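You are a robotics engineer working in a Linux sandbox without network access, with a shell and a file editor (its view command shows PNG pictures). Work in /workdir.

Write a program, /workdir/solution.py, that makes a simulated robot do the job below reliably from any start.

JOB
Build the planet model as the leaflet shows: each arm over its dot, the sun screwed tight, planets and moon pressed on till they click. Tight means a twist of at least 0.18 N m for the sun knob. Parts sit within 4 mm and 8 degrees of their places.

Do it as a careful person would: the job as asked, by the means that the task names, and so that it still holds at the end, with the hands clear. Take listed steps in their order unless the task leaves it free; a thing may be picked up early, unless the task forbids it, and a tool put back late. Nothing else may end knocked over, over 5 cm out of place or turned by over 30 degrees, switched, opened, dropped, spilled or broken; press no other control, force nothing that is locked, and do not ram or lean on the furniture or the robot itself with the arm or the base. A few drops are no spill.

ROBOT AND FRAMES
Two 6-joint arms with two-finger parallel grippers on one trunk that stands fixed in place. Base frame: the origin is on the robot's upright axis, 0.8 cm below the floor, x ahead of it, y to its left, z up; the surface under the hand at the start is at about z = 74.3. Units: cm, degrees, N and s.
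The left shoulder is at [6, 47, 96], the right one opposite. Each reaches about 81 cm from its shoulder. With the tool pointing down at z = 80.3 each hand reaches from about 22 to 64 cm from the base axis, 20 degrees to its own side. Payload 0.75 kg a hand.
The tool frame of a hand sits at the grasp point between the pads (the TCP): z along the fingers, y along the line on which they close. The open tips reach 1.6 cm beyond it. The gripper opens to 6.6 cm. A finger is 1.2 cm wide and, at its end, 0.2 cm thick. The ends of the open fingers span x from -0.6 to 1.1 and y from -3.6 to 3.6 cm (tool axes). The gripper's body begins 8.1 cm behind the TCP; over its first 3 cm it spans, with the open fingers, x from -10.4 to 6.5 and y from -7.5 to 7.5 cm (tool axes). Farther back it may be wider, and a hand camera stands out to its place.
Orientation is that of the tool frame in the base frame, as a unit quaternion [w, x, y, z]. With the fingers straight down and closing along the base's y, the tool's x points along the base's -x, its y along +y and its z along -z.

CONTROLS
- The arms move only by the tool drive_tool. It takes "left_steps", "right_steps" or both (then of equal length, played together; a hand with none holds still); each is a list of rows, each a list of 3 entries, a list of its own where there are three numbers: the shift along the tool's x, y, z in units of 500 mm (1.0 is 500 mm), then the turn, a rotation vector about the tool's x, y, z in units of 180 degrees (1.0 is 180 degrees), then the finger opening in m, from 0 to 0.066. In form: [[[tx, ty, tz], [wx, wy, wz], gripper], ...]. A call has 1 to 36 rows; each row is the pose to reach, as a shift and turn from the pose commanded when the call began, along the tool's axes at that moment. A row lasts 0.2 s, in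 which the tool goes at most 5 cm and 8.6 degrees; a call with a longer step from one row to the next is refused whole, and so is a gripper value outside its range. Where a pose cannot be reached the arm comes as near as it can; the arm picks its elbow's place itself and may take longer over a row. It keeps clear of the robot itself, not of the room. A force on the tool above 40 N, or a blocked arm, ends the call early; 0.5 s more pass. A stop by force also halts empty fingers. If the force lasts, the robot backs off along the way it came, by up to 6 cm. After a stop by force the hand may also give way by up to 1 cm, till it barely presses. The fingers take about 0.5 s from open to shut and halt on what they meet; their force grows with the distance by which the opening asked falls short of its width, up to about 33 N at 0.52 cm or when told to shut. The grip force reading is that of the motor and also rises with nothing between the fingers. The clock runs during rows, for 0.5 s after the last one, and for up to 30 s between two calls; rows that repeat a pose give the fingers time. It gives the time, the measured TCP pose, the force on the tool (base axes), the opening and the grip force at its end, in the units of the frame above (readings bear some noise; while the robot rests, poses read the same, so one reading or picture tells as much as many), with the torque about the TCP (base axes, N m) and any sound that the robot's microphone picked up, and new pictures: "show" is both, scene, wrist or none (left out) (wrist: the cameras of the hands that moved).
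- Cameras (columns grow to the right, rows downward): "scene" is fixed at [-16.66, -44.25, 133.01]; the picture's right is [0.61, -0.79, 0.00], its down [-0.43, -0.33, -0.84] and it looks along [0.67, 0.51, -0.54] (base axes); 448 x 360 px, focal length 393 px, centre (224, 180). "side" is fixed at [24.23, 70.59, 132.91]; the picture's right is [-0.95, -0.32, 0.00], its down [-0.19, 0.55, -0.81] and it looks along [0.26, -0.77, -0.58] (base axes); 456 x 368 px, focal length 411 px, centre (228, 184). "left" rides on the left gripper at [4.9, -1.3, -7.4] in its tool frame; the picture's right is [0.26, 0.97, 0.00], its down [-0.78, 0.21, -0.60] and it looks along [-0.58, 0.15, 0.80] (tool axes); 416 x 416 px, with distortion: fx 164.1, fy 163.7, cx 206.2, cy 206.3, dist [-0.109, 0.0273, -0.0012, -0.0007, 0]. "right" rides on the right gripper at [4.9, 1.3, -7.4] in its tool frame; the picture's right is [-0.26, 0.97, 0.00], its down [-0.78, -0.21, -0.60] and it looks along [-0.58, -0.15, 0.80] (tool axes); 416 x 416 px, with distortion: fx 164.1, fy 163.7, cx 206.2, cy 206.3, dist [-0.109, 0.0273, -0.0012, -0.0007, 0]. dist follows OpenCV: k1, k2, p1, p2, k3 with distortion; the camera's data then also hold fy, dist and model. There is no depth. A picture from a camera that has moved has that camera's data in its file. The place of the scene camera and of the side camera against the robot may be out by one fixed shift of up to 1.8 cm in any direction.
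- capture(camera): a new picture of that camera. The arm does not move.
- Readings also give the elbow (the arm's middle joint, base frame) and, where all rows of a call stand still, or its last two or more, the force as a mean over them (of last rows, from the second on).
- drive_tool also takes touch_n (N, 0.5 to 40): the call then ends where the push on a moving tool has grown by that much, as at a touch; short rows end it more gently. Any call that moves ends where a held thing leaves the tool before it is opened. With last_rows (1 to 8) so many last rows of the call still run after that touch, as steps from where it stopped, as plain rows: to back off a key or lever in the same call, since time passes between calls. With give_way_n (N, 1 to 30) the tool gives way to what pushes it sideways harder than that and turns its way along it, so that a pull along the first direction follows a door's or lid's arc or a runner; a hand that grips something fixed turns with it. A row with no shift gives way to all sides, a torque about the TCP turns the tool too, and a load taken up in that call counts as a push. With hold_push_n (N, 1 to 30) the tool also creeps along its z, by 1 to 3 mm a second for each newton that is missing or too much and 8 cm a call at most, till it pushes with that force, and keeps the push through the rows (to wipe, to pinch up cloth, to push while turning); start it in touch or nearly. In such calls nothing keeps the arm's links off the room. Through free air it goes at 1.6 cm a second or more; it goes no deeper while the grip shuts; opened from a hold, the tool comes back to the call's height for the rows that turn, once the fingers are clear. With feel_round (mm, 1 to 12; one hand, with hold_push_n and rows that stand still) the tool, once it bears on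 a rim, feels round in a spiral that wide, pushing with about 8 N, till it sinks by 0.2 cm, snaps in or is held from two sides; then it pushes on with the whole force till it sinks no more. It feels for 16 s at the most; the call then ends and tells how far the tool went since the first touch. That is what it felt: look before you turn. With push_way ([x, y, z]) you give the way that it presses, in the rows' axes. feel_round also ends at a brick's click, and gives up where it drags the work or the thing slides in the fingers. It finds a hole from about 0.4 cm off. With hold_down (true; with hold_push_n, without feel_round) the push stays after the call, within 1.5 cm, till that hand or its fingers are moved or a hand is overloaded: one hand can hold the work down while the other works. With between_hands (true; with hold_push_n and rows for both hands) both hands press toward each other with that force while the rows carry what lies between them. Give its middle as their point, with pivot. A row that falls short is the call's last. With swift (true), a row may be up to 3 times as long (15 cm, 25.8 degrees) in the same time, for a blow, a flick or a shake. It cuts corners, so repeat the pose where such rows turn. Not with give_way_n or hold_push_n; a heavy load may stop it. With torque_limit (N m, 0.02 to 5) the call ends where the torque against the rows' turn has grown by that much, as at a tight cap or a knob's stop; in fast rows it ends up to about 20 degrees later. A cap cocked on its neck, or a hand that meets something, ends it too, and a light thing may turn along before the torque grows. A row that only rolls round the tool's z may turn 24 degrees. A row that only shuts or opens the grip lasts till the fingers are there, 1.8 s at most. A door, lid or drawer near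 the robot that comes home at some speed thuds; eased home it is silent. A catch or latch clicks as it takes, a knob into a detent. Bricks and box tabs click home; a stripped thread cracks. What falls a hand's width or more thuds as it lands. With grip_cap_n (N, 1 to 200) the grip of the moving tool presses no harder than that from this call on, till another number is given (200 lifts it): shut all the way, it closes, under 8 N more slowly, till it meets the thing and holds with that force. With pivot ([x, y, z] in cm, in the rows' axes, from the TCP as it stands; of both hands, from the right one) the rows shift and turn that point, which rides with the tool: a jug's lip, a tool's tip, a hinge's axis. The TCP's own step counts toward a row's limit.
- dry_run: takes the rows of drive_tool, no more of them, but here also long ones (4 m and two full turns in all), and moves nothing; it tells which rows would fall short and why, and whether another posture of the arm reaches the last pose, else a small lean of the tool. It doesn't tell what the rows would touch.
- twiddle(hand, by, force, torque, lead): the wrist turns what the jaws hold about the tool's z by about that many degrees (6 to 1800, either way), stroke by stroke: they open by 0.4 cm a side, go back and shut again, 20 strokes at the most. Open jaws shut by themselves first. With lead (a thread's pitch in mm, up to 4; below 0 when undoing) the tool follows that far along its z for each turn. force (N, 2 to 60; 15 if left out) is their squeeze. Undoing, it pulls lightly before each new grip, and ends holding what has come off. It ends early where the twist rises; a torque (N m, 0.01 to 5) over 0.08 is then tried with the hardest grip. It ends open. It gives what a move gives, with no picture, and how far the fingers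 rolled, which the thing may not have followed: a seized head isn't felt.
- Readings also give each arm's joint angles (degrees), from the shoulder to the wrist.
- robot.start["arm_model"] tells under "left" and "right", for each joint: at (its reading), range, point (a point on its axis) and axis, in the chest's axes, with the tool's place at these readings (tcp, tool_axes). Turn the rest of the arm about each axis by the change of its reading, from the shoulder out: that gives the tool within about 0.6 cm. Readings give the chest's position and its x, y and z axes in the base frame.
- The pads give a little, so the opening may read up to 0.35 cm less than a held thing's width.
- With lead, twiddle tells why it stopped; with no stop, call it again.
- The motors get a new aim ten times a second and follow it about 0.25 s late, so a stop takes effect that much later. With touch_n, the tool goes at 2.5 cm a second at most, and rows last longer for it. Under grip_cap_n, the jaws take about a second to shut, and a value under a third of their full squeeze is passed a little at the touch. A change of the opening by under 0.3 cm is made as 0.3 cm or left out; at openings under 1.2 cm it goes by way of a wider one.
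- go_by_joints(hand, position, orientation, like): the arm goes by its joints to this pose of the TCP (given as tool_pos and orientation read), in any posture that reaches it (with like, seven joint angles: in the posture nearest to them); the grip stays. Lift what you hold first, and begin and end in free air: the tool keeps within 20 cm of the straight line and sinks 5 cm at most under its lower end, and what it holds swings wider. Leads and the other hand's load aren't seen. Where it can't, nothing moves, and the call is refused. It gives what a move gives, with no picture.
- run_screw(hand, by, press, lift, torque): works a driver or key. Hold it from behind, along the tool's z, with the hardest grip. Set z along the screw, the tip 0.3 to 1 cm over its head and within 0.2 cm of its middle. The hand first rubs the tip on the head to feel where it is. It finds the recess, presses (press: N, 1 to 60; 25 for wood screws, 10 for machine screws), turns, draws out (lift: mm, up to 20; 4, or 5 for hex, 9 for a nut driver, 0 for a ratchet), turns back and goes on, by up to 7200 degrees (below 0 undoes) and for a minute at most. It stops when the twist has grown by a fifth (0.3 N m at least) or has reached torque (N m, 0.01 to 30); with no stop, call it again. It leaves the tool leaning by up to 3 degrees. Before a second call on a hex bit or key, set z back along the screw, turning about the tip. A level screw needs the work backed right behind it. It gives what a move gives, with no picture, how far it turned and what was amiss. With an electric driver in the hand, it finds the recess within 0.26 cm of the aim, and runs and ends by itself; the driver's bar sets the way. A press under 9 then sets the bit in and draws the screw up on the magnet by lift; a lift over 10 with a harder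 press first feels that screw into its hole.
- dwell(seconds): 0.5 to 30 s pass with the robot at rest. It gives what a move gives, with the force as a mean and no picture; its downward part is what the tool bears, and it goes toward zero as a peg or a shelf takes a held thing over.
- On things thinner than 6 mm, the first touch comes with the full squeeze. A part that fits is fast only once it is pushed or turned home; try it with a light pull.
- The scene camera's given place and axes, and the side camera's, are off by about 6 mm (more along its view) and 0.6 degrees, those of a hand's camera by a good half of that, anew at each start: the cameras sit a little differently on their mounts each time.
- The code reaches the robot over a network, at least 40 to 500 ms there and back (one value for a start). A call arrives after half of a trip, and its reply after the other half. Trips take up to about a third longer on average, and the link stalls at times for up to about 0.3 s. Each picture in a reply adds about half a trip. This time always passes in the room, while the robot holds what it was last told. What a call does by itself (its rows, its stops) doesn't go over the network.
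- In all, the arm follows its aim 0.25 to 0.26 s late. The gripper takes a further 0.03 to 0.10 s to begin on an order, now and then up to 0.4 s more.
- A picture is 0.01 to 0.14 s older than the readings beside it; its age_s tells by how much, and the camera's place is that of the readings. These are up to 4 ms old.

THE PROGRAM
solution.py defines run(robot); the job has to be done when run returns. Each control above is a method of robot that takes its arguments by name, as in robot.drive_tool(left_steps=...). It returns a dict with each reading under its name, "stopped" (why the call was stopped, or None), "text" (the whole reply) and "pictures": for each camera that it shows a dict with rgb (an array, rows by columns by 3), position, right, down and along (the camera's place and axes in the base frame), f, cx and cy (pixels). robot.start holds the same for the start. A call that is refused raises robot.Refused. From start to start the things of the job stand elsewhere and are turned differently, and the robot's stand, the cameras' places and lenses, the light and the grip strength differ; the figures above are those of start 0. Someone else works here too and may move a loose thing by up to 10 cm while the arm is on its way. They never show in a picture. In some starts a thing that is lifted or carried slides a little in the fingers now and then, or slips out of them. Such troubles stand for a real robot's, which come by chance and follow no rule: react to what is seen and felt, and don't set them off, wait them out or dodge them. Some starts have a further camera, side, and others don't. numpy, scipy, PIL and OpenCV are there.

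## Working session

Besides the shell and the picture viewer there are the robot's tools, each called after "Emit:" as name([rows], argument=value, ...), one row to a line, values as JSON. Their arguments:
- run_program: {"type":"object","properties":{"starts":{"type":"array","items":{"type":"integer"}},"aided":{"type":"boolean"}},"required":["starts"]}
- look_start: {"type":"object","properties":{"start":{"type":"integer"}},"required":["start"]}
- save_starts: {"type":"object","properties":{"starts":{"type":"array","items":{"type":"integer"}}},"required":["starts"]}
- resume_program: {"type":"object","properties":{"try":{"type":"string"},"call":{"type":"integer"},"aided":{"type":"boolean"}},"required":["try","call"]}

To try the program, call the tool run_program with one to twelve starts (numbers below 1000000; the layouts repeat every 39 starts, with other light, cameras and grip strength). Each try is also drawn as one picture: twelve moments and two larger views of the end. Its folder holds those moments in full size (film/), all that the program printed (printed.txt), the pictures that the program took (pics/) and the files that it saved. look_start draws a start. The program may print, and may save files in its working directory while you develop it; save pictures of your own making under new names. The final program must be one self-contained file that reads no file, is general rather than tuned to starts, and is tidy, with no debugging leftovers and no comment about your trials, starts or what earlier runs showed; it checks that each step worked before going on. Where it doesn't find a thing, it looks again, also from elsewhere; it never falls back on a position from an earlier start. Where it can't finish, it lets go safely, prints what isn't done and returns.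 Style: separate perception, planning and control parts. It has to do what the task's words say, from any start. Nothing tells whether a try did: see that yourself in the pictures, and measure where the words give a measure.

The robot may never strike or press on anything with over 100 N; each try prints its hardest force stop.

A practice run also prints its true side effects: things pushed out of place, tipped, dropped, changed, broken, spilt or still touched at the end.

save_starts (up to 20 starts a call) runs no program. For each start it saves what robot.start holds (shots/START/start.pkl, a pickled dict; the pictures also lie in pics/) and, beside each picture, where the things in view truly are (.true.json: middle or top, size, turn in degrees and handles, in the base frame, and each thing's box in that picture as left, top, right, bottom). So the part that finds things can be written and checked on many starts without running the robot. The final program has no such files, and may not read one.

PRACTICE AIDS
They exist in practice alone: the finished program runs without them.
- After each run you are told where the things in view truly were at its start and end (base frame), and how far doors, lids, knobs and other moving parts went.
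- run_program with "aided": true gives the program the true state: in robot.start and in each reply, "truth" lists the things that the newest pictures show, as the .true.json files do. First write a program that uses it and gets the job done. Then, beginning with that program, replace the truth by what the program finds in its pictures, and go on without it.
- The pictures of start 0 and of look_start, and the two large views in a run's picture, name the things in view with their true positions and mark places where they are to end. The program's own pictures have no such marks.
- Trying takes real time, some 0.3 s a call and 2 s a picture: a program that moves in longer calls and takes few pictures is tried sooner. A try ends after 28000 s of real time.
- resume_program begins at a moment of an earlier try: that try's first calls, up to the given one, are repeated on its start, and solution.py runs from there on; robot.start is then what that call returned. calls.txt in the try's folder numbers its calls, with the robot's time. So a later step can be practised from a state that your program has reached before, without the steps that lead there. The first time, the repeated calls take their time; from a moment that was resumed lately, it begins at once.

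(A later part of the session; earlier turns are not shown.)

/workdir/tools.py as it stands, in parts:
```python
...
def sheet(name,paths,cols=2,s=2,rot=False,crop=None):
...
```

```bash
cd /workdir && cat runs/007_start6/printed.txt | grep -v '^\s*$' | head -80; ls; ls runs dev src; wc -l src/*
```

```text
left 0 [-0.26 -0.26  0.52 -0.13  0.24 -0.37] [3.72 6.34 2.81] [ 1.27 -1.01  1.53 -5.07 -0.31  1.36] ('c', None)
left 1 [-0.11  0.01 -0.7  -0.    0.34 -0.03] [0.59 0.25 0.37] [0. 0. 0. 0. 0. 0.] None
left 2 [-0.06 -0.1   0.37  0.16 -0.08 -0.01] [0.87 0.53 0.3 ] [0. 0. 0. 0. 0. 0.] None
left 3 [-0.29  0.02  0.13 -0.11 -0.33 -0.32] [1.2  0.94 0.24] [0. 0. 0. 0. 0. 0.] None
left 4 [-0.    0.22 -0.36  0.06  0.41 -0.21] [0.96 1.03 0.31] [-1.12 -1.12  0.04  2.85  2.95 -0.5 ] ('c', array([ 0.2 , -8.14]))
left 5 [-0.33  0.13 -0.07  0.15 -0.39 -0.17] [0.75 0.48 0.18] [ 0.67 -0.94 -0.06  1.54 -0.73  0.16] ('c', array([ 0.22, -8.14]))
left 6 [-0.04 -0.19 -0.02  0.29 -0.29  0.21] [0.31 0.29 0.19] [-0.5  -2.65 -0.47  2.56  2.22 -0.03] ('c', array([ 0.2 , -8.14]))
left 7 [ 0.03 -0.05  0.13 -0.17  0.2   0.04] [0.18 0.19 0.11] [-0.7  -0.71  0.2  -0.02  0.26 -0.05] ('c', None)
mount [ 0.13 -0.31 -0.44] [-0.49  0.16 -2.05  0.73 -0.28 -0.11] [ 4.26 -5.4  -4.99 -0.42 -0.32  5.71 -3.62 -1.4  -2.57 -2.39  8.99  0.48]
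right 0 [ 0.1  -0.08  0.25  0.25  0.22 -0.05] [4.37 6.37 2.67] [ 0.49 -3.73  0.92  3.04  1.9   0.72] ('c', array([ 0.21, -8.13]))
right 1 [ 0.25 -0.26 -0.4  -0.09  0.19  0.3 ] [0.35 0.17 0.22] [-0.97 -0.43 -0.37  0.34 -1.8   0.1 ] ('c', array([ 0.19, -8.02]))
right 2 [-0.01  0.17  0.05  0.21  0.19  0.09] [0.47 0.47 0.09] [-0.02  0.05 -0.04 -0.06  0.42  0.08] ('c', None)
right 3 [ 0.09 -0.08  0.29 -0.26 -0.24  0.07] [0.19 0.19 0.11] [-0.11 -0.13 -0.11  0.02 -0.11 -0.01] ('c', array([ 0.21, -8.12]))
right 4 [ 0.12 -0.44  0.9   0.03 -0.38 -0.22] [0.18 0.15 0.14] [-0.1   0.01 -0.01 -0.07  0.05  0.17] ('c', array([ 0.21, -8.16]))
right 5 [ 0.23 -0.1  -0.24 -0.3  -0.02 -0.18] [0.2  0.22 0.11] [ 0.22  0.75  0.15 -0.16 -0.1  -0.32] ('c', array([ 0.24, -8.13]))
right 6 [-0.08 -0.18 -0.19 -0.02  0.02 -0.22] [0.18 0.17 0.1 ] [ 0.39 -0.16 -0.   -0.05  0.33  0.48] ('c', array([ 0.22, -8.12]))
right 7 [-0.01  0.09  0.32 -0.25 -0.18 -0.17] [0.11 0.13 0.1 ] [ 0.13 -0.3  -0.01  0.27  0.21  0.07] ('c', None)
mount [-0.32  0.15  0.38] [-0.22  0.17  0.52  0.01  0.09  0.01] [ 1.49 -3.55  1.61  0.16 -0.01 -1.57  0.4   0.35 -0.29  3.31 -0.97 -2.23]
real 47 cpu 2
dev
pics
runs
shots
solution.py
src
start0
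tmp
tools.py
dev:
base0.py
base1.py
rec.py
t1.py
t2.py
t3.py
t4.py
t5.py
t6.py
t7.py
t8.py
t9.py
v0.py
x_survey.py

runs:
003_start10
004_start0
005_start0
005_start14
006_start0
007_start6

src:
a_head.py
b_kit.py
c_geom.py
d_view.py
g_hand.py
   17 src/a_head.py
    8 src/b_kit.py
  132 src/c_geom.py
  319 src/d_view.py
  103 src/g_hand.py
  579 total
```

```bash
cd /workdir && cat src/a_head.py src/b_kit.py src/c_geom.py
```

```text
"""Build the planet model: six arms on the hexagonal post, the collar, the sun and the balls.

The joint readings are only roughly true, so every hand picture is located against the
grid of the cutting mat and the rings of the dial, and these fixes calibrate the arms as
the work goes on. Poses are 4 x 4 matrices in the mat's frame (z = 0 on its top); units
are cm, degrees and N.

The file has five parts: the kit, geometry, perception, planning and control.
"""
from collections import namedtuple
from itertools import product

import cv2
import numpy as np
from scipy import ndimage
from scipy.spatial.transform import Rotation

# ======================================================================================
# The kit
# ======================================================================================

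GRID_PITCH = 2.033
DIAL_RADIUS, DIAL_TOP, DOT_RADIUS = 12.8, 1.645, 0.72
RING_RADII = np.array([11.585, 9.985, 8.385, 6.785, 5.185, 3.785])


# ======================================================================================
# Geometry
# ======================================================================================

X, Y, Z = np.eye(3)


def turn(vector):
    """The rotation matrix of a rotation vector in degrees."""
    return cv2.Rodrigues(np.radians(np.asarray(vector, float)))[0]


def turn_vector(matrix):
    return np.degrees(Rotation.from_matrix(matrix).as_rotvec())


def pose(position=(0, 0, 0), rotation=np.eye(3)):
    result = np.eye(4)
    result[:3, :3], result[:3, 3] = rotation, position
    return result


def inverse(frame):
    return pose(-frame[:3, 3] @ frame[:3, :3], frame[:3, :3].T)


def apply(frame, points):
    return np.asarray(points, float) @ frame[:3, :3].T + frame[:3, 3]


def shifted(frame, shift):
    return pose(frame[:3, 3] + shift, frame[:3, :3])


def nudged(frame, step):
    """The frame after a shift and a turn about its own origin, both in the outer axes."""
    return pose(frame[:3, 3] + step[:3], turn(step[3:6]) @ frame[:3, :3])


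def difference(goal, frame):
    """The step that nudges frame onto goal."""
    return np.r_[goal[:3, 3] - frame[:3, 3], turn_vector(goal[:3, :3] @ frame[:3, :3].T)]


def length(vectors):
    return np.linalg.norm(vectors, axis=-1)


def unit(vectors):
    return vectors / np.maximum(length(vectors), 1e-9)[..., None]


def wrap(value, period=360.0):
    return (value + period / 2) % period - period / 2


def bearing(vector):
    return np.degrees(np.arctan2(vector[1], vector[0]))


def spoke(angles):
    """Level unit vectors at these bearings."""
    angles = np.radians(angles)
    return np.stack([np.cos(angles), np.sin(angles), np.zeros_like(angles)], -1)


def robust_weights(errors, scale):
    return 1 / (1 + (errors / scale) ** 2) ** 2


class Linkage:
    """The nominal kinematics of one arm; joints are signed like those of the right arm."""

    def __init__(self, model, chest):
        moving = [0, 1, 3, 4, 5, 6]
        points, at = np.array(model["point"]), model["at"]
        mirror = np.sign(model["axis"][0][2])
        self.signs = np.array([mirror, 1, 1, mirror, 1, mirror])
        self.limits = np.sort(np.array(model["range"])[moving] * self.signs[:, None])
        self.shoulder = points[1] + chest
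        self.upper = length(points[3] - points[1])
        self.fore = length(points[5] - points[3])
        self.tool = length(model["tcp"] - points[5])
        self.crook = np.degrees(np.arccos(unit(points[3] - points[1])[2])) - at[1]

    def chain(self, joints):
        """Shoulder, elbow and wrist, the six joint axes, and the tool's pose."""
        waist = turn(Z * joints[0])
        forearm = waist @ turn(Y * (joints[1] + joints[2]))
        elbow = self.shoulder + waist @ turn(Y * (joints[1] + self.crook))[:, 2] * self.upper
        wrist = elbow + forearm[:, 2] * self.fore
        rolled = forearm @ turn(Z * joints[3])
        tool = rolled @ turn(Y * joints[4]) @ turn(Z * joints[5])
        pivots = np.array([self.shoulder, self.shoulder, elbow, wrist, wrist, wrist])
        axes = np.array([Z, waist[:, 1], waist[:, 1], forearm[:, 2], rolled[:, 1], tool[:, 2]])
        return pivots, axes, pose(wrist + tool[:, 2] * self.tool, tool)

    def forward(self, joints):
        return self.chain(joints)[2]

    def solve(self, tool):
        """The joints with the elbow up and the wrist bent down; None if out of reach."""
        wrist = tool[:3, 3] - tool[:3, 2] * self.tool - self.shoulder
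        cosine = (wrist @ wrist - self.upper ** 2 - self.fore ** 2) / (2 * self.upper * self.fore)
        if abs(cosine) > 1:
            return None
        bend = np.arccos(cosine)
        lift = (np.arctan2(length(wrist[:2]), wrist[2])
                - np.arctan2(self.fore * np.sin(bend), self.upper + self.fore * cosine))
        rest = (turn(Z * bearing(wrist)) @ turn(Y * np.degrees(lift + bend))).T @ tool[:3, :3]
        return np.array([bearing(wrist), np.degrees(lift) - self.crook,
                         np.degrees(bend) + self.crook, bearing(rest[:, 2]),
                         np.degrees(np.arccos(np.clip(rest[2, 2], -1, 1))),
                         bearing(rest[2] * [-1, 1, 0])])

    def torques(self, joints, force):
        """The joint torques (N m) with which the tool exerts a force."""
        pivots, axes, tool = self.chain(joints)
        return (np.cross(tool[:3, 3] - pivots, force) * axes).sum(1) / 100

    def weight(self, joints):
        """Roughly the torques (N m) that the arm's own weight puts on the joints."""
        pivots, axes, tool = self.chain(joints)
        loads = ((0.3 * pivots[1] + 0.7 * pivots[2], 2), (0.4 * pivots[2] + 0.6 * pivots[3], 3),
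                 (apply(tool, [-1.5, 0, -11]), 6))
        total = np.zeros(6)
        for centre, carried_by in loads:
            lever = centre - pivots
            total[:carried_by] += (lever[:, 0] * axes[:, 1] - lever[:, 1] * axes[:, 0])[:carried_by]
        return 0.077 * total
```

```bash
cd /workdir && cat src/d_view.py
```

```text
# ======================================================================================
# Perception: where the hand is
# ======================================================================================

# Cross-sections of a finger: z, least and greatest x, inner and outer y beyond the opening.
FINGER = np.array([[-8.1, -2.4, 2.4, 0.7, 3.0],
                   [-6.0, -2.6, 2.8, 0.7, 3.0],
                   [-5.2, -2.55, 2.8, 0.66, 3.0],
                   [-4.0, -2.11, 1.98, 0.54, 2.66],
                   [1.6, -0.1, 0.84, -0.01, 0.24]])


def finger_section(z):
    return [np.interp(z, FINGER[:, 0], column) for column in FINGER.T[1:]]


def finger_corners(z, width, side):
    """The four corners of a finger's cross-section, in the tool's frame."""
    near, far, inner, outer = finger_section(z)
    return np.array([[x, side * (y + width / 2), z] for x in (near, far) for y in (inner, outer)])


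class View:
    """A picture, its lens and the pose of its camera."""

    def __init__(self, picture):
        self.rgb = np.asarray(picture["rgb"], np.float32)
        self.focal = np.array([picture["f"], picture.get("fy", picture["f"])])
        self.centre = np.array([picture["cx"], picture["cy"]]) - 0.35
        self.distortion = np.array(picture.get("dist", np.zeros(5)), float)
        axes = np.array([picture["right"], picture["down"], picture["along"]]).T
        self.pose = pose(picture["position"], Rotation.from_matrix(axes).as_matrix())
        self.clear = np.ones(self.rgb.shape[:2], np.uint8)

    @property
    def position(self):
        return self.pose[:3, 3]

    def project(self, points):
        local = apply(inverse(self.pose), points)
        x, y = np.moveaxis(np.clip(local[..., :2] / np.maximum(local[..., 2:], 1e-3), -4, 4), -1, 0)
        k1, k2, p1, p2, k3 = self.distortion
        r = x * x + y * y
        gain = 1 + r * (k1 + r * (k2 + r * k3))
        bent = np.stack([x * gain + 2 * p1 * x * y + p2 * (r + 2 * x * x),
                         y * gain + 2 * p2 * x * y + p1 * (r + 2 * y * y)], -1)
        return bent * self.focal + self.centre

    def rays(self, pixels):
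        """The sight lines of pixels (n x 2), in the camera's axes."""
        if not len(pixels):
            return np.zeros((0, 3))
        flat = cv2.undistortPointsIter(((pixels - self.centre) / self.focal)[:, None], np.eye(3),
                                       self.distortion, None, None, (cv2.TERM_CRITERIA_COUNT, 20, 0))
        return np.c_[flat[:, 0], np.ones(len(flat))]

    def on_level(self, rays, height):
        """Where sight lines meet a level plane."""
        ways = rays @ self.pose[:3, :3].T
        return self.position + ways * (height - self.position[2]) / np.minimum(ways[..., 2:], -1e-3)

    def sample(self, pixels, image=None):
        image = self.rgb if image is None else image
        pixels = np.asarray(pixels, np.float32)
        count = pixels.size // 2
        table = np.resize(pixels, (count // 1024 + 1, 1024, 2))
        values = cv2.remap(image, table, None, cv2.INTER_LINEAR)
        return values.reshape(-1, *image.shape[2:])[:count].reshape(pixels.shape[:-1] + image.shape[2:])

    def shows(self, pixels):
        """Whether pixels lie in the picture and are not covered by the gripper."""
        return self.sample(pixels, self.clear) > 0

    def mask_gripper(self, tool, width):
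        levels = np.arange(-8.1, 1.7, 0.485)
        for side, (low, high) in product((-1, 1), zip(levels, levels[1:])):
            corners = np.r_[finger_corners(low, width, side), finger_corners(high, width, side)]
            outline = np.round(self.project(apply(tool, corners))).astype(np.int32)
            cv2.fillConvexPoly(self.clear, cv2.convexHull(outline), 0)
        self.clear[int(self.project(apply(tool, [-2.6, 0, -6.5]))[1]):] = 0
        self.clear = cv2.erode(self.clear, np.ones((3, 3)), borderValue=0)


def fit_mount(view, width):
    """The camera's pose on the gripper, from the long edges of the two fingers.

    view shows the mean of several pictures, and its pose is the nominal one in the
    tool's frame.
    """
    edges = []
    for side in (-1, 1):
        for corner, top, way in ((0, -4.7, -1), (3, -2.3, 1)):
            edges += [[finger_corners(z + 0.05 * k * side * way, width, side)[corner] for k in (0, 1)]
                      for z in np.linspace(top, 1.2, 14)]
    edges = np.array(edges)
    grey = np.log(view.rgb.mean(-1) + 60)

    def contrast(shifts, blur):
        pixels = view.project(edges - shifts[:, None, None])
        across = unit(pixels[:, :, 1] - pixels[:, :, 0])[..., ::-1] * [blur, -blur]
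        image = cv2.GaussianBlur(grey, (0, 0), blur)
        steps = view.sample(pixels[:, :, 0] - across, image) - view.sample(pixels[:, :, 0] + across, image)
        return np.tanh(steps / 0.3).mean(1)

    shift = np.zeros(3)
    for step, count, blur in ((0.15, 9, 3.0), (0.05, 4, 1.5), (0.015, 4, 1.0)):
        shifts = shift + step * np.array(list(product(range(-count, count + 1), repeat=3)))
        shift = shifts[contrast(shifts, blur).argmax()]
    return shifted(view.pose, shift)


def mat_mask(rgb):
    red, green, blue = np.moveaxis(cv2.GaussianBlur(rgb, (0, 0), 0.8) + 4, -1, 0)
    return (green > 1.2 * red) & (green > 1.1 * blue) & (blue > 0.42 * green) & (green > 25)


def dial_mask(rgb):
    red, green, blue = np.moveaxis(cv2.medianBlur(rgb, 5) + 4, -1, 0)
    return (blue > 1.25 * red) & (blue > 1.3 * green) & (blue > 35)


def printed_lines(view, ground, margin, strength):
    """Points of thin bright lines on a ground: sight lines through each point, through a
    pixel along its line and through a pixel across it (3 x n x 3)."""
    ground = cv2.morphologyEx(ground.astype(np.uint8), cv2.MORPH_CLOSE, np.ones((5, 5)))
    ground = cv2.erode(ground, np.ones((margin, margin))) > 0
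    grey = np.log(view.rgb.sum(-1) + 20)
    dx, dy, xx, xy, yy = (ndimage.gaussian_filter(grey, 1.1, order=order)
                          for order in ((0, 1), (1, 0), (0, 2), (1, 1), (2, 0)))
    spread = np.hypot((xx - yy) / 2, xy)
    across, along = (xx + yy) / 2 - spread, (xx + yy) / 2 + spread
    weight = np.maximum(-across, 0) * ground
    angle = 0.5 * np.arctan2(cv2.GaussianBlur(-2 * xy * weight, (0, 0), 2),
                             cv2.GaussianBlur((yy - xx) * weight, (0, 0), 2))
    nx, ny = np.cos(angle), np.sin(angle)
    bend = xx * nx * nx + 2 * xy * nx * ny + yy * ny * ny
    offset = -(dx * nx + dy * ny) / np.minimum(bend, -1e-6)
    found = (ground & (bend < -strength) & (np.abs(along) < -0.5 * across)
             & (np.abs(offset) * np.maximum(np.abs(nx), np.abs(ny)) < 0.55))
    normals = np.stack([nx[found], ny[found]], -1)
    pixels = np.argwhere(found)[:, ::-1] + normals * offset[found][:, None]
    rays = np.array([view.rays(pixels + step) for step in (0, normals[:, ::-1] * [1, -1], normals)])
    return rays[:, unit(rays[0]) @ view.pose[2, :3] < -0.3]


def acquire_grid(view, lines):
    """Correct a rough camera pose by the grid, up to a shift by whole cells."""
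    planes, rotation = unit(np.cross(lines[0], lines[1])), view.pose[:3, :3]
    for scale in (0.3, 0.2, 0.15, 0.12, 0.08, 0.05, 0.03, 0.03, 0.02, 0.02):
        normals = planes @ rotation.T
        runs = np.abs(normals[:, :2]).argmin(1)
        errors = np.choose(runs, normals.T[:2])
        slopes = np.cross(normals, np.eye(3)[runs])
        weighted = slopes.T * robust_weights(errors, scale)
        step = np.linalg.solve(weighted @ slopes + np.eye(3), weighted @ errors)
        rotation = turn(-np.degrees(step)) @ rotation
    ways = lines[0] @ rotation.T
    heights = np.maximum(view.position[2] + np.linspace(-4, 4, 240), 0.7 * view.position[2])
    waves = []
    for axis in (0, 1):
        crossing = ways[(runs != axis) & (np.abs(errors) < 0.08)]
        reach = np.outer(heights, crossing[:, axis] / -crossing[:, 2])
        waves.append(np.exp(2j * np.pi * reach / GRID_PITCH).sum(1))
    best = np.abs(waves).sum(0).argmax()
    phase = -np.angle(waves)[:, best] * GRID_PITCH / (2 * np.pi)
    place = view.position[:2] + wrap(phase - view.position[:2], GRID_PITCH)
    view.pose = pose(np.r_[place, heights[best]], rotation)


def vote_dial_centre(view, rings):
    """The common centre of the dial's rings, or None."""
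    points, along, _ = view.on_level(rings, DIAL_TOP)
    inward = np.cross(unit(along - points), Z)
    votes = (points + inward * np.r_[RING_RADII, -RING_RADII][:, None, None]).reshape(-1, 3)
    bins = [middle + np.arange(-50, 50, 0.2) for middle in view.position[:2]]
    count = cv2.GaussianBlur(np.histogram2d(votes[:, 0], votes[:, 1], bins)[0], (0, 0), 1.5)
    row, column = np.unravel_index(count.argmax(), count.shape)
    return np.array([bins[0][row], bins[1][column]]) + 0.1 if count.max() > 5 else None


def line_errors(view, lines, centre=None):
    """How many pixels line points miss the grid by, or the rings about centre; also the
    slopes of that against the camera's pose (6) and the centre (2)."""
    points, along, across = view.on_level(lines, 0.0 if centre is None else DIAL_TOP)
    if centre is None:
        normals = np.eye(3)[np.abs(along - points)[:, :2].argmin(1)]
        misses = wrap((points * normals).sum(1), GRID_PITCH)
    else:
        radial = points - np.r_[centre, DIAL_TOP]
        normals, radii = unit(radial), length(radial)
        misses = radii - RING_RADII[np.abs(radii[:, None] - RING_RADII).argmin(1)]
    pixel = np.maximum(np.abs(((across - points) * normals).sum(1)), 0.06)
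    sights = points - view.position
    slopes = normals - np.outer((normals * sights).sum(1) / sights[:, 2], Z)
    slopes = np.c_[slopes, np.radians(np.cross(sights, slopes)), -normals[:, :2] * (centre is not None)]
    usable = (np.abs((unit(along - points) * normals).sum(1)) < 0.25) & (pixel < 0.35)
    return (misses / pixel)[usable], (slopes / pixel[:, None])[usable]


def refine_on_lines(view, spread, grid, rings, centre):
    """Fit the camera's pose, known to the covariance spread, and the dial's centre.

    Gives the centre, the picture's information on the pose, and how many points lie on
    the grid and on the rings.
    """
    guess, prior = view.pose, np.eye(8)
    prior[:6, :6] = np.linalg.inv(spread)
    for scale in (4, 3, 2, 1.5, 1, 0.8, 0.6, 0.6):
        sets = line_errors(view, grid), line_errors(view, rings, centre)
        information, pull = np.zeros((8, 8)), prior @ np.r_[difference(view.pose, guess), 0, 0]
        for (errors, slopes), trust in zip(sets, (0.15, 0.6)):
            weighted = slopes.T * robust_weights(errors, scale) * trust
            information += weighted @ slopes
            pull += weighted @ errors
        step = -np.linalg.solve(information + prior, pull)
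        view.pose, centre = nudged(view.pose, step), centre + step[6:]
    shared = information[:6, 6:] @ np.linalg.solve(information[6:, 6:] + np.eye(2), information[6:, :6])
    return centre, information[:6, :6] - shared, [(np.abs(errors) < 0.6).sum() for errors, _ in sets]


Fix = namedtuple("Fix", "information centre")


def locate(view, spread, centre):
    """Set view.pose from the printed lines; centre is where the dial was last seen.

    Gives a Fix, whose centre is None if the dial is not in view, or None on failure.
    """
    grid = printed_lines(view, mat_mask(view.rgb), 7, 0.006)
    rings = printed_lines(view, dial_mask(view.rgb), 3, 0.03)
    guess, unsure = view.pose, np.trace(spread[:2, :2]) > 0.3 ** 2
    for afresh in (True,) if unsure or centre is None else (False, True):
        view.pose, start = guess, centre
        if afresh and grid.shape[1] > 400:
            acquire_grid(view, grid)
        voted = vote_dial_centre(view, rings)
        if voted is not None and unsure and centre is not None:
            cells = np.round((centre - voted) / GRID_PITCH) * GRID_PITCH
            view.pose, start = shifted(view.pose, np.r_[cells, 0]), voted + cells
        elif voted is not None and (centre is None or length(voted - centre) > 0.4):
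            start = voted
        elif unsure or centre is None:
            break
        found, information, (on_grid, on_rings) = refine_on_lines(view, 4 * spread, grid, rings, start)
        dial_seen = on_rings > max(250, 0.4 * rings.shape[1])
        if on_grid > max(200, 0.3 * grid.shape[1]) or (dial_seen and grid.shape[1] < 600):
            return Fix(information, found if dial_seen else None)
    view.pose = guess
    return None


class Calibration:
    """A Kalman filter for how joint readings map to the gripper's true pose on the mat.

    The state: the robot's place (6), the joints' offsets (6), their sag under weight (6),
    their scale errors (6) and the seat of the gripper on the wrist (6).
    """

    PRIOR = np.r_[[3, 3, 2, 0.3, 0.3, 8], [1, 1.5, 1.5, 3, 3, 4], [0, 0.15, 0.3, 0.4, 0.4, 0],
                  [0.008] * 6, [0.6] * 3, [0.4] * 3]
    DRIFT = np.r_[[0.05] * 3, [0] * 3, [0.04] * 3, [0.12] * 3, [0] * 18]
    NOISE = np.r_[[0.015] * 3, [0.04] * 3]

    def __init__(self, linkage, stand):
        self.linkage, self.stand = linkage, stand
        self.state, self.covariance = np.zeros(30), np.diag(self.PRIOR ** 2)
        self.last_joints = None

    def base(self):
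        """The pose of the robot's base frame."""
        return nudged(self.stand, self.state[:6])

    def joint_errors(self, joints, state, weight=None):
        weight = self.linkage.weight(joints) if weight is None else weight
        return state[6:12] + state[12:18] * weight + state[18:24] * joints

    def tool(self, joints, state=None, weight=None):
        state = self.state if state is None else state
        wrist = self.linkage.forward(joints + self.joint_errors(joints, state, weight))
        return nudged(self.stand, state[:6]) @ wrist @ nudged(pose(), state[24:])

    def joints(self, tool):
        """The readings at which the gripper truly has this pose, or None."""
        true = self.linkage.solve(inverse(self.base()) @ tool @ inverse(nudged(pose(), self.state[24:])))
        if true is None:
            return None
        weight = self.linkage.weight(true - self.state[6:12])
        return (true - self.state[6:12] - self.state[12:18] * weight) / (1 + self.state[18:24])

    def slopes(self, joints, mount, state):
        weight = self.linkage.weight(joints)
        camera = self.tool(joints, state, weight) @ mount
        return camera, np.array([difference(self.tool(joints, state + 1e-4 * step, weight) @ mount, camera)
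                                 for step in np.eye(30)]).T / 1e-4

    def predict(self, joints, mount):
        """The camera's likely pose and the covariance of that."""
        if self.last_joints is not None:
            travel = min(np.abs(joints - self.last_joints).sum() / 60, 1.0)
            self.covariance = self.covariance + np.diag(self.DRIFT ** 2) * (0.15 + travel)
        self.last_joints = joints
        camera, slopes = self.slopes(joints, mount, self.state)
        return camera, slopes @ self.covariance @ slopes.T

    def correct(self, joints, mount, seen, information):
        noise = np.linalg.inv(information + 1e-3 * np.eye(6)) + np.diag(self.NOISE ** 2)
        state = self.state
        for _ in range(3):
            camera, slopes = self.slopes(joints, mount, state)
            gain = self.covariance @ slopes.T @ np.linalg.inv(slopes @ self.covariance @ slopes.T + noise)
            state = self.state + gain @ (difference(seen, camera) + slopes @ (state - self.state))
        self.state, self.covariance = state, self.covariance - gain @ slopes @ self.covariance

    def reseat(self, old_mount, new_mount):
        """Keep the camera's pose as it is while its place on the gripper is revised."""
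        seat = nudged(pose(), self.state[24:]) @ old_mount @ inverse(new_mount)
        self.state[24:] = difference(seat, pose())
```

```bash
cd /workdir && cat src/g_hand.py dev/x_survey.py dev/rec.py tools.py
```

```text
# ======================================================================================
# Control: one hand
# ======================================================================================

class Setback(Exception):
    """A step did not work; it may be tried again."""


class Hand:
    """Drives one arm in joint space, making up for the sag and the friction of its joints."""

    FRICTION = np.array([0.16, 0.85, 0.45, 0.3, 0.2, 0.3])
    SAG = np.array([0, -0.16, -0.16, 0, 0, 0])
    COMPLIANCE = np.array([0.28, 0.28, 0.28, 1.0, 1.0, 2.0])

    def __init__(self, robot, side, stand):
        self.robot, self.side = robot, side
        self.sign = 1 if side == "left" else -1
        self.linkage = Linkage(robot.start["arm_model"][side], np.round(robot.start["chest position"], 1))
        self.calibration = Calibration(self.linkage, stand)
        self.read(robot.start)
        self.command, self.opening = self.joints, self.width
        self.mount = inverse(self.linkage.forward(self.joints)) @ View(robot.start["pictures"][side]).pose
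        self.friction, self.bias = self.FRICTION.copy(), np.zeros(6)
        self.in_step = False

    def read(self, reply):
        def reading(name):
            return reply[f"{self.side}_{name}"]

        self.reply, self.width, self.force = reply, reading("width"), np.array(reading("wrist_force"))
        self.joints = np.delete(reading("joint angles"), 2) * self.linkage.signs
        tool = pose(reading("tool_pos"), Rotation.from_quat(np.roll(reading("orientation"), -1)).as_matrix())
        finer = self.linkage.solve(tool)
        if finer is not None and np.abs(finer - self.joints).max() < 1.5:
            self.joints = finer

    @property
    def tool(self):
        """The gripper's true pose on the mat."""
        return self.calibration.tool(self.joints)

    def jump(self, joints):
        """Go to joints by an absolute order, after which the commanded pose is known."""
        goal = self.linkage.forward(joints)
        self.read(self.robot.go_by_joints(
            hand=self.side, position=goal[:3, 3].tolist(),
            orientation=np.roll(Rotation.from_matrix(goal[:3, :3]).as_quat(), 1).tolist(),
            like=np.insert(joints * self.linkage.signs, 2, 0).tolist()))
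        self.command, self.in_step = joints, not self.reply["stopped"]

    def send(self, commands, **options):
        """Play joint commands, one a row."""
        for first in range(0, len(commands), 36):
            batch = commands[first:first + 36]
            origin = inverse(self.linkage.forward(self.command))
            steps = [origin @ self.linkage.forward(command) for command in batch]
            rows = [[(step[:3, 3] / 50).tolist(), (turn_vector(step[:3, :3]) / 180).tolist(),
                     min(float(self.opening) / 100, 0.066)] for step in steps]
            self.read(self.robot.drive_tool(**{f"{self.side}_steps": rows}, **options))
            self.command = batch[-1]
            if self.reply["stopped"]:
                self.command, self.in_step = self.joints, False
                raise Setback(self.reply["stopped"])

    def idle_command(self, joints):
        """The command at which the joints rest here without straining against friction."""
        return joints + self.SAG * self.linkage.weight(joints) + self.bias

    def follow(self, path, pace=3.0):
        """Run through a path of joint values, at most pace cm a row."""
        points = [self.joints]
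        for goal in path:
            start = points[-1]
            marks = [self.linkage.forward(joints) for joints in np.linspace(start, goal, 7)]
            steps = np.array([difference(b, a) for a, b in zip(marks, marks[1:])])
            rows = max(6 * length(steps[:, :3]).max() / pace, length(steps[:, 3:]).max(),
                       np.abs(goal - start).max() / 10)
            points += list(np.linspace(start, goal, int(rows) + 2)[1:])
        strain = np.clip((self.command - self.idle_command(self.joints)) / self.friction, -1, 1)
        commands = []
        for before, joints in zip(points, points[1:]):
            strain = np.clip(strain + (joints - before) / 0.06, -1, 1)
            commands.append(self.idle_command(joints) + strain * self.friction)
        self.send(self.eased(commands))

    def eased(self, commands):
        """The commands, with rows put in where a step would be too long for one row."""
        result = [self.command]
        for command in commands:
            step = difference(self.linkage.forward(command), self.linkage.forward(result[-1]))
            rows = int(max(length(step[:3]) / 4.5, length(step[3:]) / 7.5)) + 1
            result += list(np.linspace(result[-1], command, rows + 1)[1:])
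        return result[1:]

    def set_opening(self, opening, **options):
        self.opening = opening
        self.send([self.command] * 2, **options)

    def picture(self):
        return View(self.robot.capture(camera=self.side)["pictures"][self.side])

def aim(h,lean): return turn(Z*h)@turn(Y*(180-lean))@turn(Z*180)
def run(robot):
    stand=pose([-50,0,-74.3]);H=[Hand(robot,s,stand) for s in('left','right')];centre=None
    for h in H: h.jump(h.linkage.solve(pose([38,h.sign*32,102],aim(180,0))))
    for h in H:
        s=h.sign;V=[];home=h.command
        for i,(x,y,z,hd,lean) in enumerate([(-6,14,24,180,0),(-8,24,20,180,0),(-4,26,20,135,0),(0,28,18,90,0),(5,18,19,90,-10),(-10,6,20,100,-10),(-10,20,18,225,0),(3,30,18,270,0)]):
            c=np.zeros(2) if centre is None else centre
            T=pose([x+c[0],s*y+c[1],z],aim(hd*s,lean));q=h.calibration.joints(T)
            while q is None or q[2]<30: T=shifted(T,[-1,s,0]);q=h.calibration.joints(T)
            h.follow([q]);v=h.picture();v.pose,sp=h.calibration.predict(h.joints,h.mount);g=v.pose
            fix=locate(v,sp,centre);V.append(v)
            print(h.side,i,h.joints-q,np.sqrt(np.diag(sp))[:3],difference(v.pose,g),None if fix is None else ('c',fix.centre))
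            if fix is not None:
                h.calibration.correct(h.joints,h.mount,v.pose,fix.information)
                if fix.centre is not None: centre=fix.centre
        m=View(robot.start['pictures'][h.side]);m.rgb=np.mean([v.rgb for v in V],0);m.pose=h.mount
        new=fit_mount(m,h.width);print('mount',new[:3,3]-h.mount[:3,3],h.calibration.state[24:],h.calibration.state[:12])
        h.follow([home])

# ---- development recorder ----
import pickle as _pk, time as _time
np.set_printoptions(precision=2, suppress=True, linewidth=170)
class _Rec:
    def __init__(s, robot): s._r = robot; s.start = robot.start; s.Refused = robot.Refused; s.log = [('start', {}, robot.start)]
    def __getattr__(s, name):
        def f(**k):
            try: r = getattr(s._r, name)(**k)
            except s.Refused as e: s.log.append((name, k, str(e))); raise
            s.log.append((name, k, r)); return r
        return f
_run = run
def run(robot):
    global REC
    REC = _Rec(robot); t = _time.time()
    try: _run(REC)
    finally:
        _pk.dump(REC.log, open('log.pkl', 'wb')); print('real', round(_time.time() - t), 'cpu', round(_time.process_time())); print(' ' * 2600)
import pickle, json, numpy as np, cv2
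def load(n): return pickle.load(open(f'/workdir/shots/{n}/start.pkl','rb'))
def truth(n):
    d={}
    import glob
    for f in glob.glob(f'/workdir/shots/{n}/pics/*.true.json'):
        for t in json.load(open(f))['things']: d[t['name']]=t
    return d
def save(name,rgb,s=1,interp=cv2.INTER_CUBIC):
    if s!=1: rgb=cv2.resize(rgb,None,fx=s,fy=s,interpolation=interp)
    cv2.imwrite(f'/workdir/tmp/{name}.png',rgb[...,::-1] if rgb.ndim==3 else rgb)
def rd(p): return cv2.imread(p)[...,::-1].copy()
def sheet(name,paths,cols=2,s=2,rot=False,crop=None):
    ims=[]
    for p in paths:
        im=rd(p) if isinstance(p,str) else p
        if crop: im=im[crop[1]:crop[3],crop[0]:crop[2]]
        if rot: im=im[::-1,::-1]
        im=cv2.resize(im,None,fx=s,fy=s,interpolation=cv2.INTER_CUBIC if s>=1 else cv2.INTER_AREA)
        if isinstance(p,str): cv2.putText(im,p.split('/')[-1][:-4],(5,16),0,0.5,(255,0,255),1)
        ims.append(im)
    h=max(i.shape[0] for i in ims);w=max(i.shape[1] for i in ims)
    ims=[np.pad(i,((0,h-i.shape[0]),(0,w-i.shape[1]),(0,0))) for i in ims]
    while len(ims)%cols: ims.append(np.zeros_like(ims[0]))
    save(name,np.vstack([np.hstack(ims[i:i+cols]) for i in range(0,len(ims),cols)]))
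```

```bash
cd /workdir && ls runs/007_start6/pics | head -40 && python3 -c "
from tools import *
import glob
p=sorted(glob.glob('runs/007_start6/pics/*left.png'))[1:]+sorted(glob.glob('runs/007_start6/pics/*right.png'))[1:]
sheet('a',p,4,0.9)"; ls start0/pics; cat shots/0/pics/*scene*.true.json | head -c 2500
```

```text
000_left.json
000_left.png
000_right.json
000_right.png
000_scene.json
000_scene.png
000_side.json
000_side.png
005_left.json
005_left.png
007_left.json
007_left.png
009_left.json
009_left.png
012_left.json
012_left.png
014_left.json
014_left.png
017_left.json
017_left.png
020_left.json
020_left.png
022_left.json
022_left.png
026_right.json
026_right.png
028_right.json
028_right.png
031_right.json
031_right.png
033_right.json
033_right.png
035_right.json
035_right.png
038_right.json
038_right.png
041_right.json
041_right.png
043_right.json
043_right.png
000_left.json
000_left.png
000_right.json
000_right.png
000_scene.json
000_scene.png
000_side.json
000_side.png
{"time_s": 0.0, "things": [{"name": "star dial", "centre": [46.3, -3.0, 81.4], "size": [25.6, 25.6, 12.7], "yaw": -95.0, "tilt": 0, "foot_top_z": [75.1, 87.8], "box": [192, 162, 301, 245]}, {"name": "saturn arm", "centre": [32.8, 21.8, 80.1], "size": [13.4, 3.0, 10.0], "yaw": -95.0, "tilt": 1, "foot_top_z": [75.0, 85.1], "box": [113, 173, 149, 207]}, {"name": "jupiter arm", "centre": [29.0, -25.8, 79.4], "size": [11.8, 3.0, 8.7], "yaw": -95.0, "tilt": 1, "foot_top_z": [75.0, 83.8], "box": [268, 277, 334, 316]}, {"name": "mars arm", "centre": [43.3, 30.2, 78.8], "size": [10.2, 3.0, 7.4], "yaw": 160.0, "tilt": 0, "foot_top_z": [75.1, 82.5], "box": [120, 151, 159, 173]}, {"name": "earth arm", "centre": [35.0, -26.2, 78.1], "size": [11.6, 3.0, 6.1], "yaw": -95.0, "tilt": 1, "foot_top_z": [74.9, 81.2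], "box": [286, 260, 348, 286]}, {"name": "venus arm", "centre": [43.9, 21.3, 77.5], "size": [7.0, 3.0, 4.8], "yaw": -110.0, "tilt": 0, "foot_top_z": [75.1, 79.9], "box": [156, 169, 171, 183]}, {"name": "mercury arm", "centre": [42.3, -31.0, 76.8], "size": [5.5, 3.0, 3.4], "yaw": 100.0, "tilt": 0, "foot_top_z": [75.1, 78.6], "box": [341, 254, 370, 278]}, {"name": "spacer collar", "centre": [51.9, 14.7, 75.7], "size": [2.4, 2.4, 1.2], "yaw": 177.0, "tilt": 0, "foot_top_z": [75.1, 76.3], "box": [199, 169, 208, 177]}, {"name": "saturn ball", "centre": [57.6, 28.4, 76.6], "size": [4.4, 4.4, 2.9], "yaw": -136.0, "tilt": 0, "foot_top_z": [75.1, 78.0], "box": [173, 143, 187, 153]}, {"name": "jupiter ball", "centre": [56.9, -23.8, 76.9], "size": [3.2, 3.2, 3.5], "yaw": -107.0, "tilt": 0, "foot_top_z": [75.1, 78.6], "box": [341, 205, 356, 221]}, {"name": "mars ball", "centre": [32.4, 32.2, 76.2], "size": [1.8, 1.8, 2.1], "yaw": -6.0, "tilt": 0, "foot_top_z": [75.1, 77.2], "box": [100, 177, 107, 186]}, {"name": "earth ball", "centre": [46.0, -19.3, 76.3], "size": [2.0, 2.0, 2.4], "yaw": -1.0, "tilt": 0, "foot_top_z": [75.1, 77.5], "box": [303, 227, 313, 238]}, {"name": "moon ball", "centre": [42.3, -18.1, 75.9], "size": [1.4, 1.4, 1.6], "yaw": 75.0, "tilt": 0, "foot_top_z": [75.1, 76.8], "box": [292, 237, 298, 245]}, {"name": "venus ball", "centre": [29.2, 11.1, 76.3], "size": [1.9, 1.9, 2.3], "yaw": -83.0, "tilt": 0, "foot_top_z": [75.1, 77.4], "box": [148, 213, 157, 223]}, {"name": "mercury ball", "centre": [29.8, -0.4, 76.1], "size": [1.6, 1.6, 1.9], "yaw": -175.0, "tilt": 0, "foot_top_z": [75.1, 77.0], "box": [189, 233, 197, 243]}, {"name": "sun knob", "centre": [30.5, -1
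```

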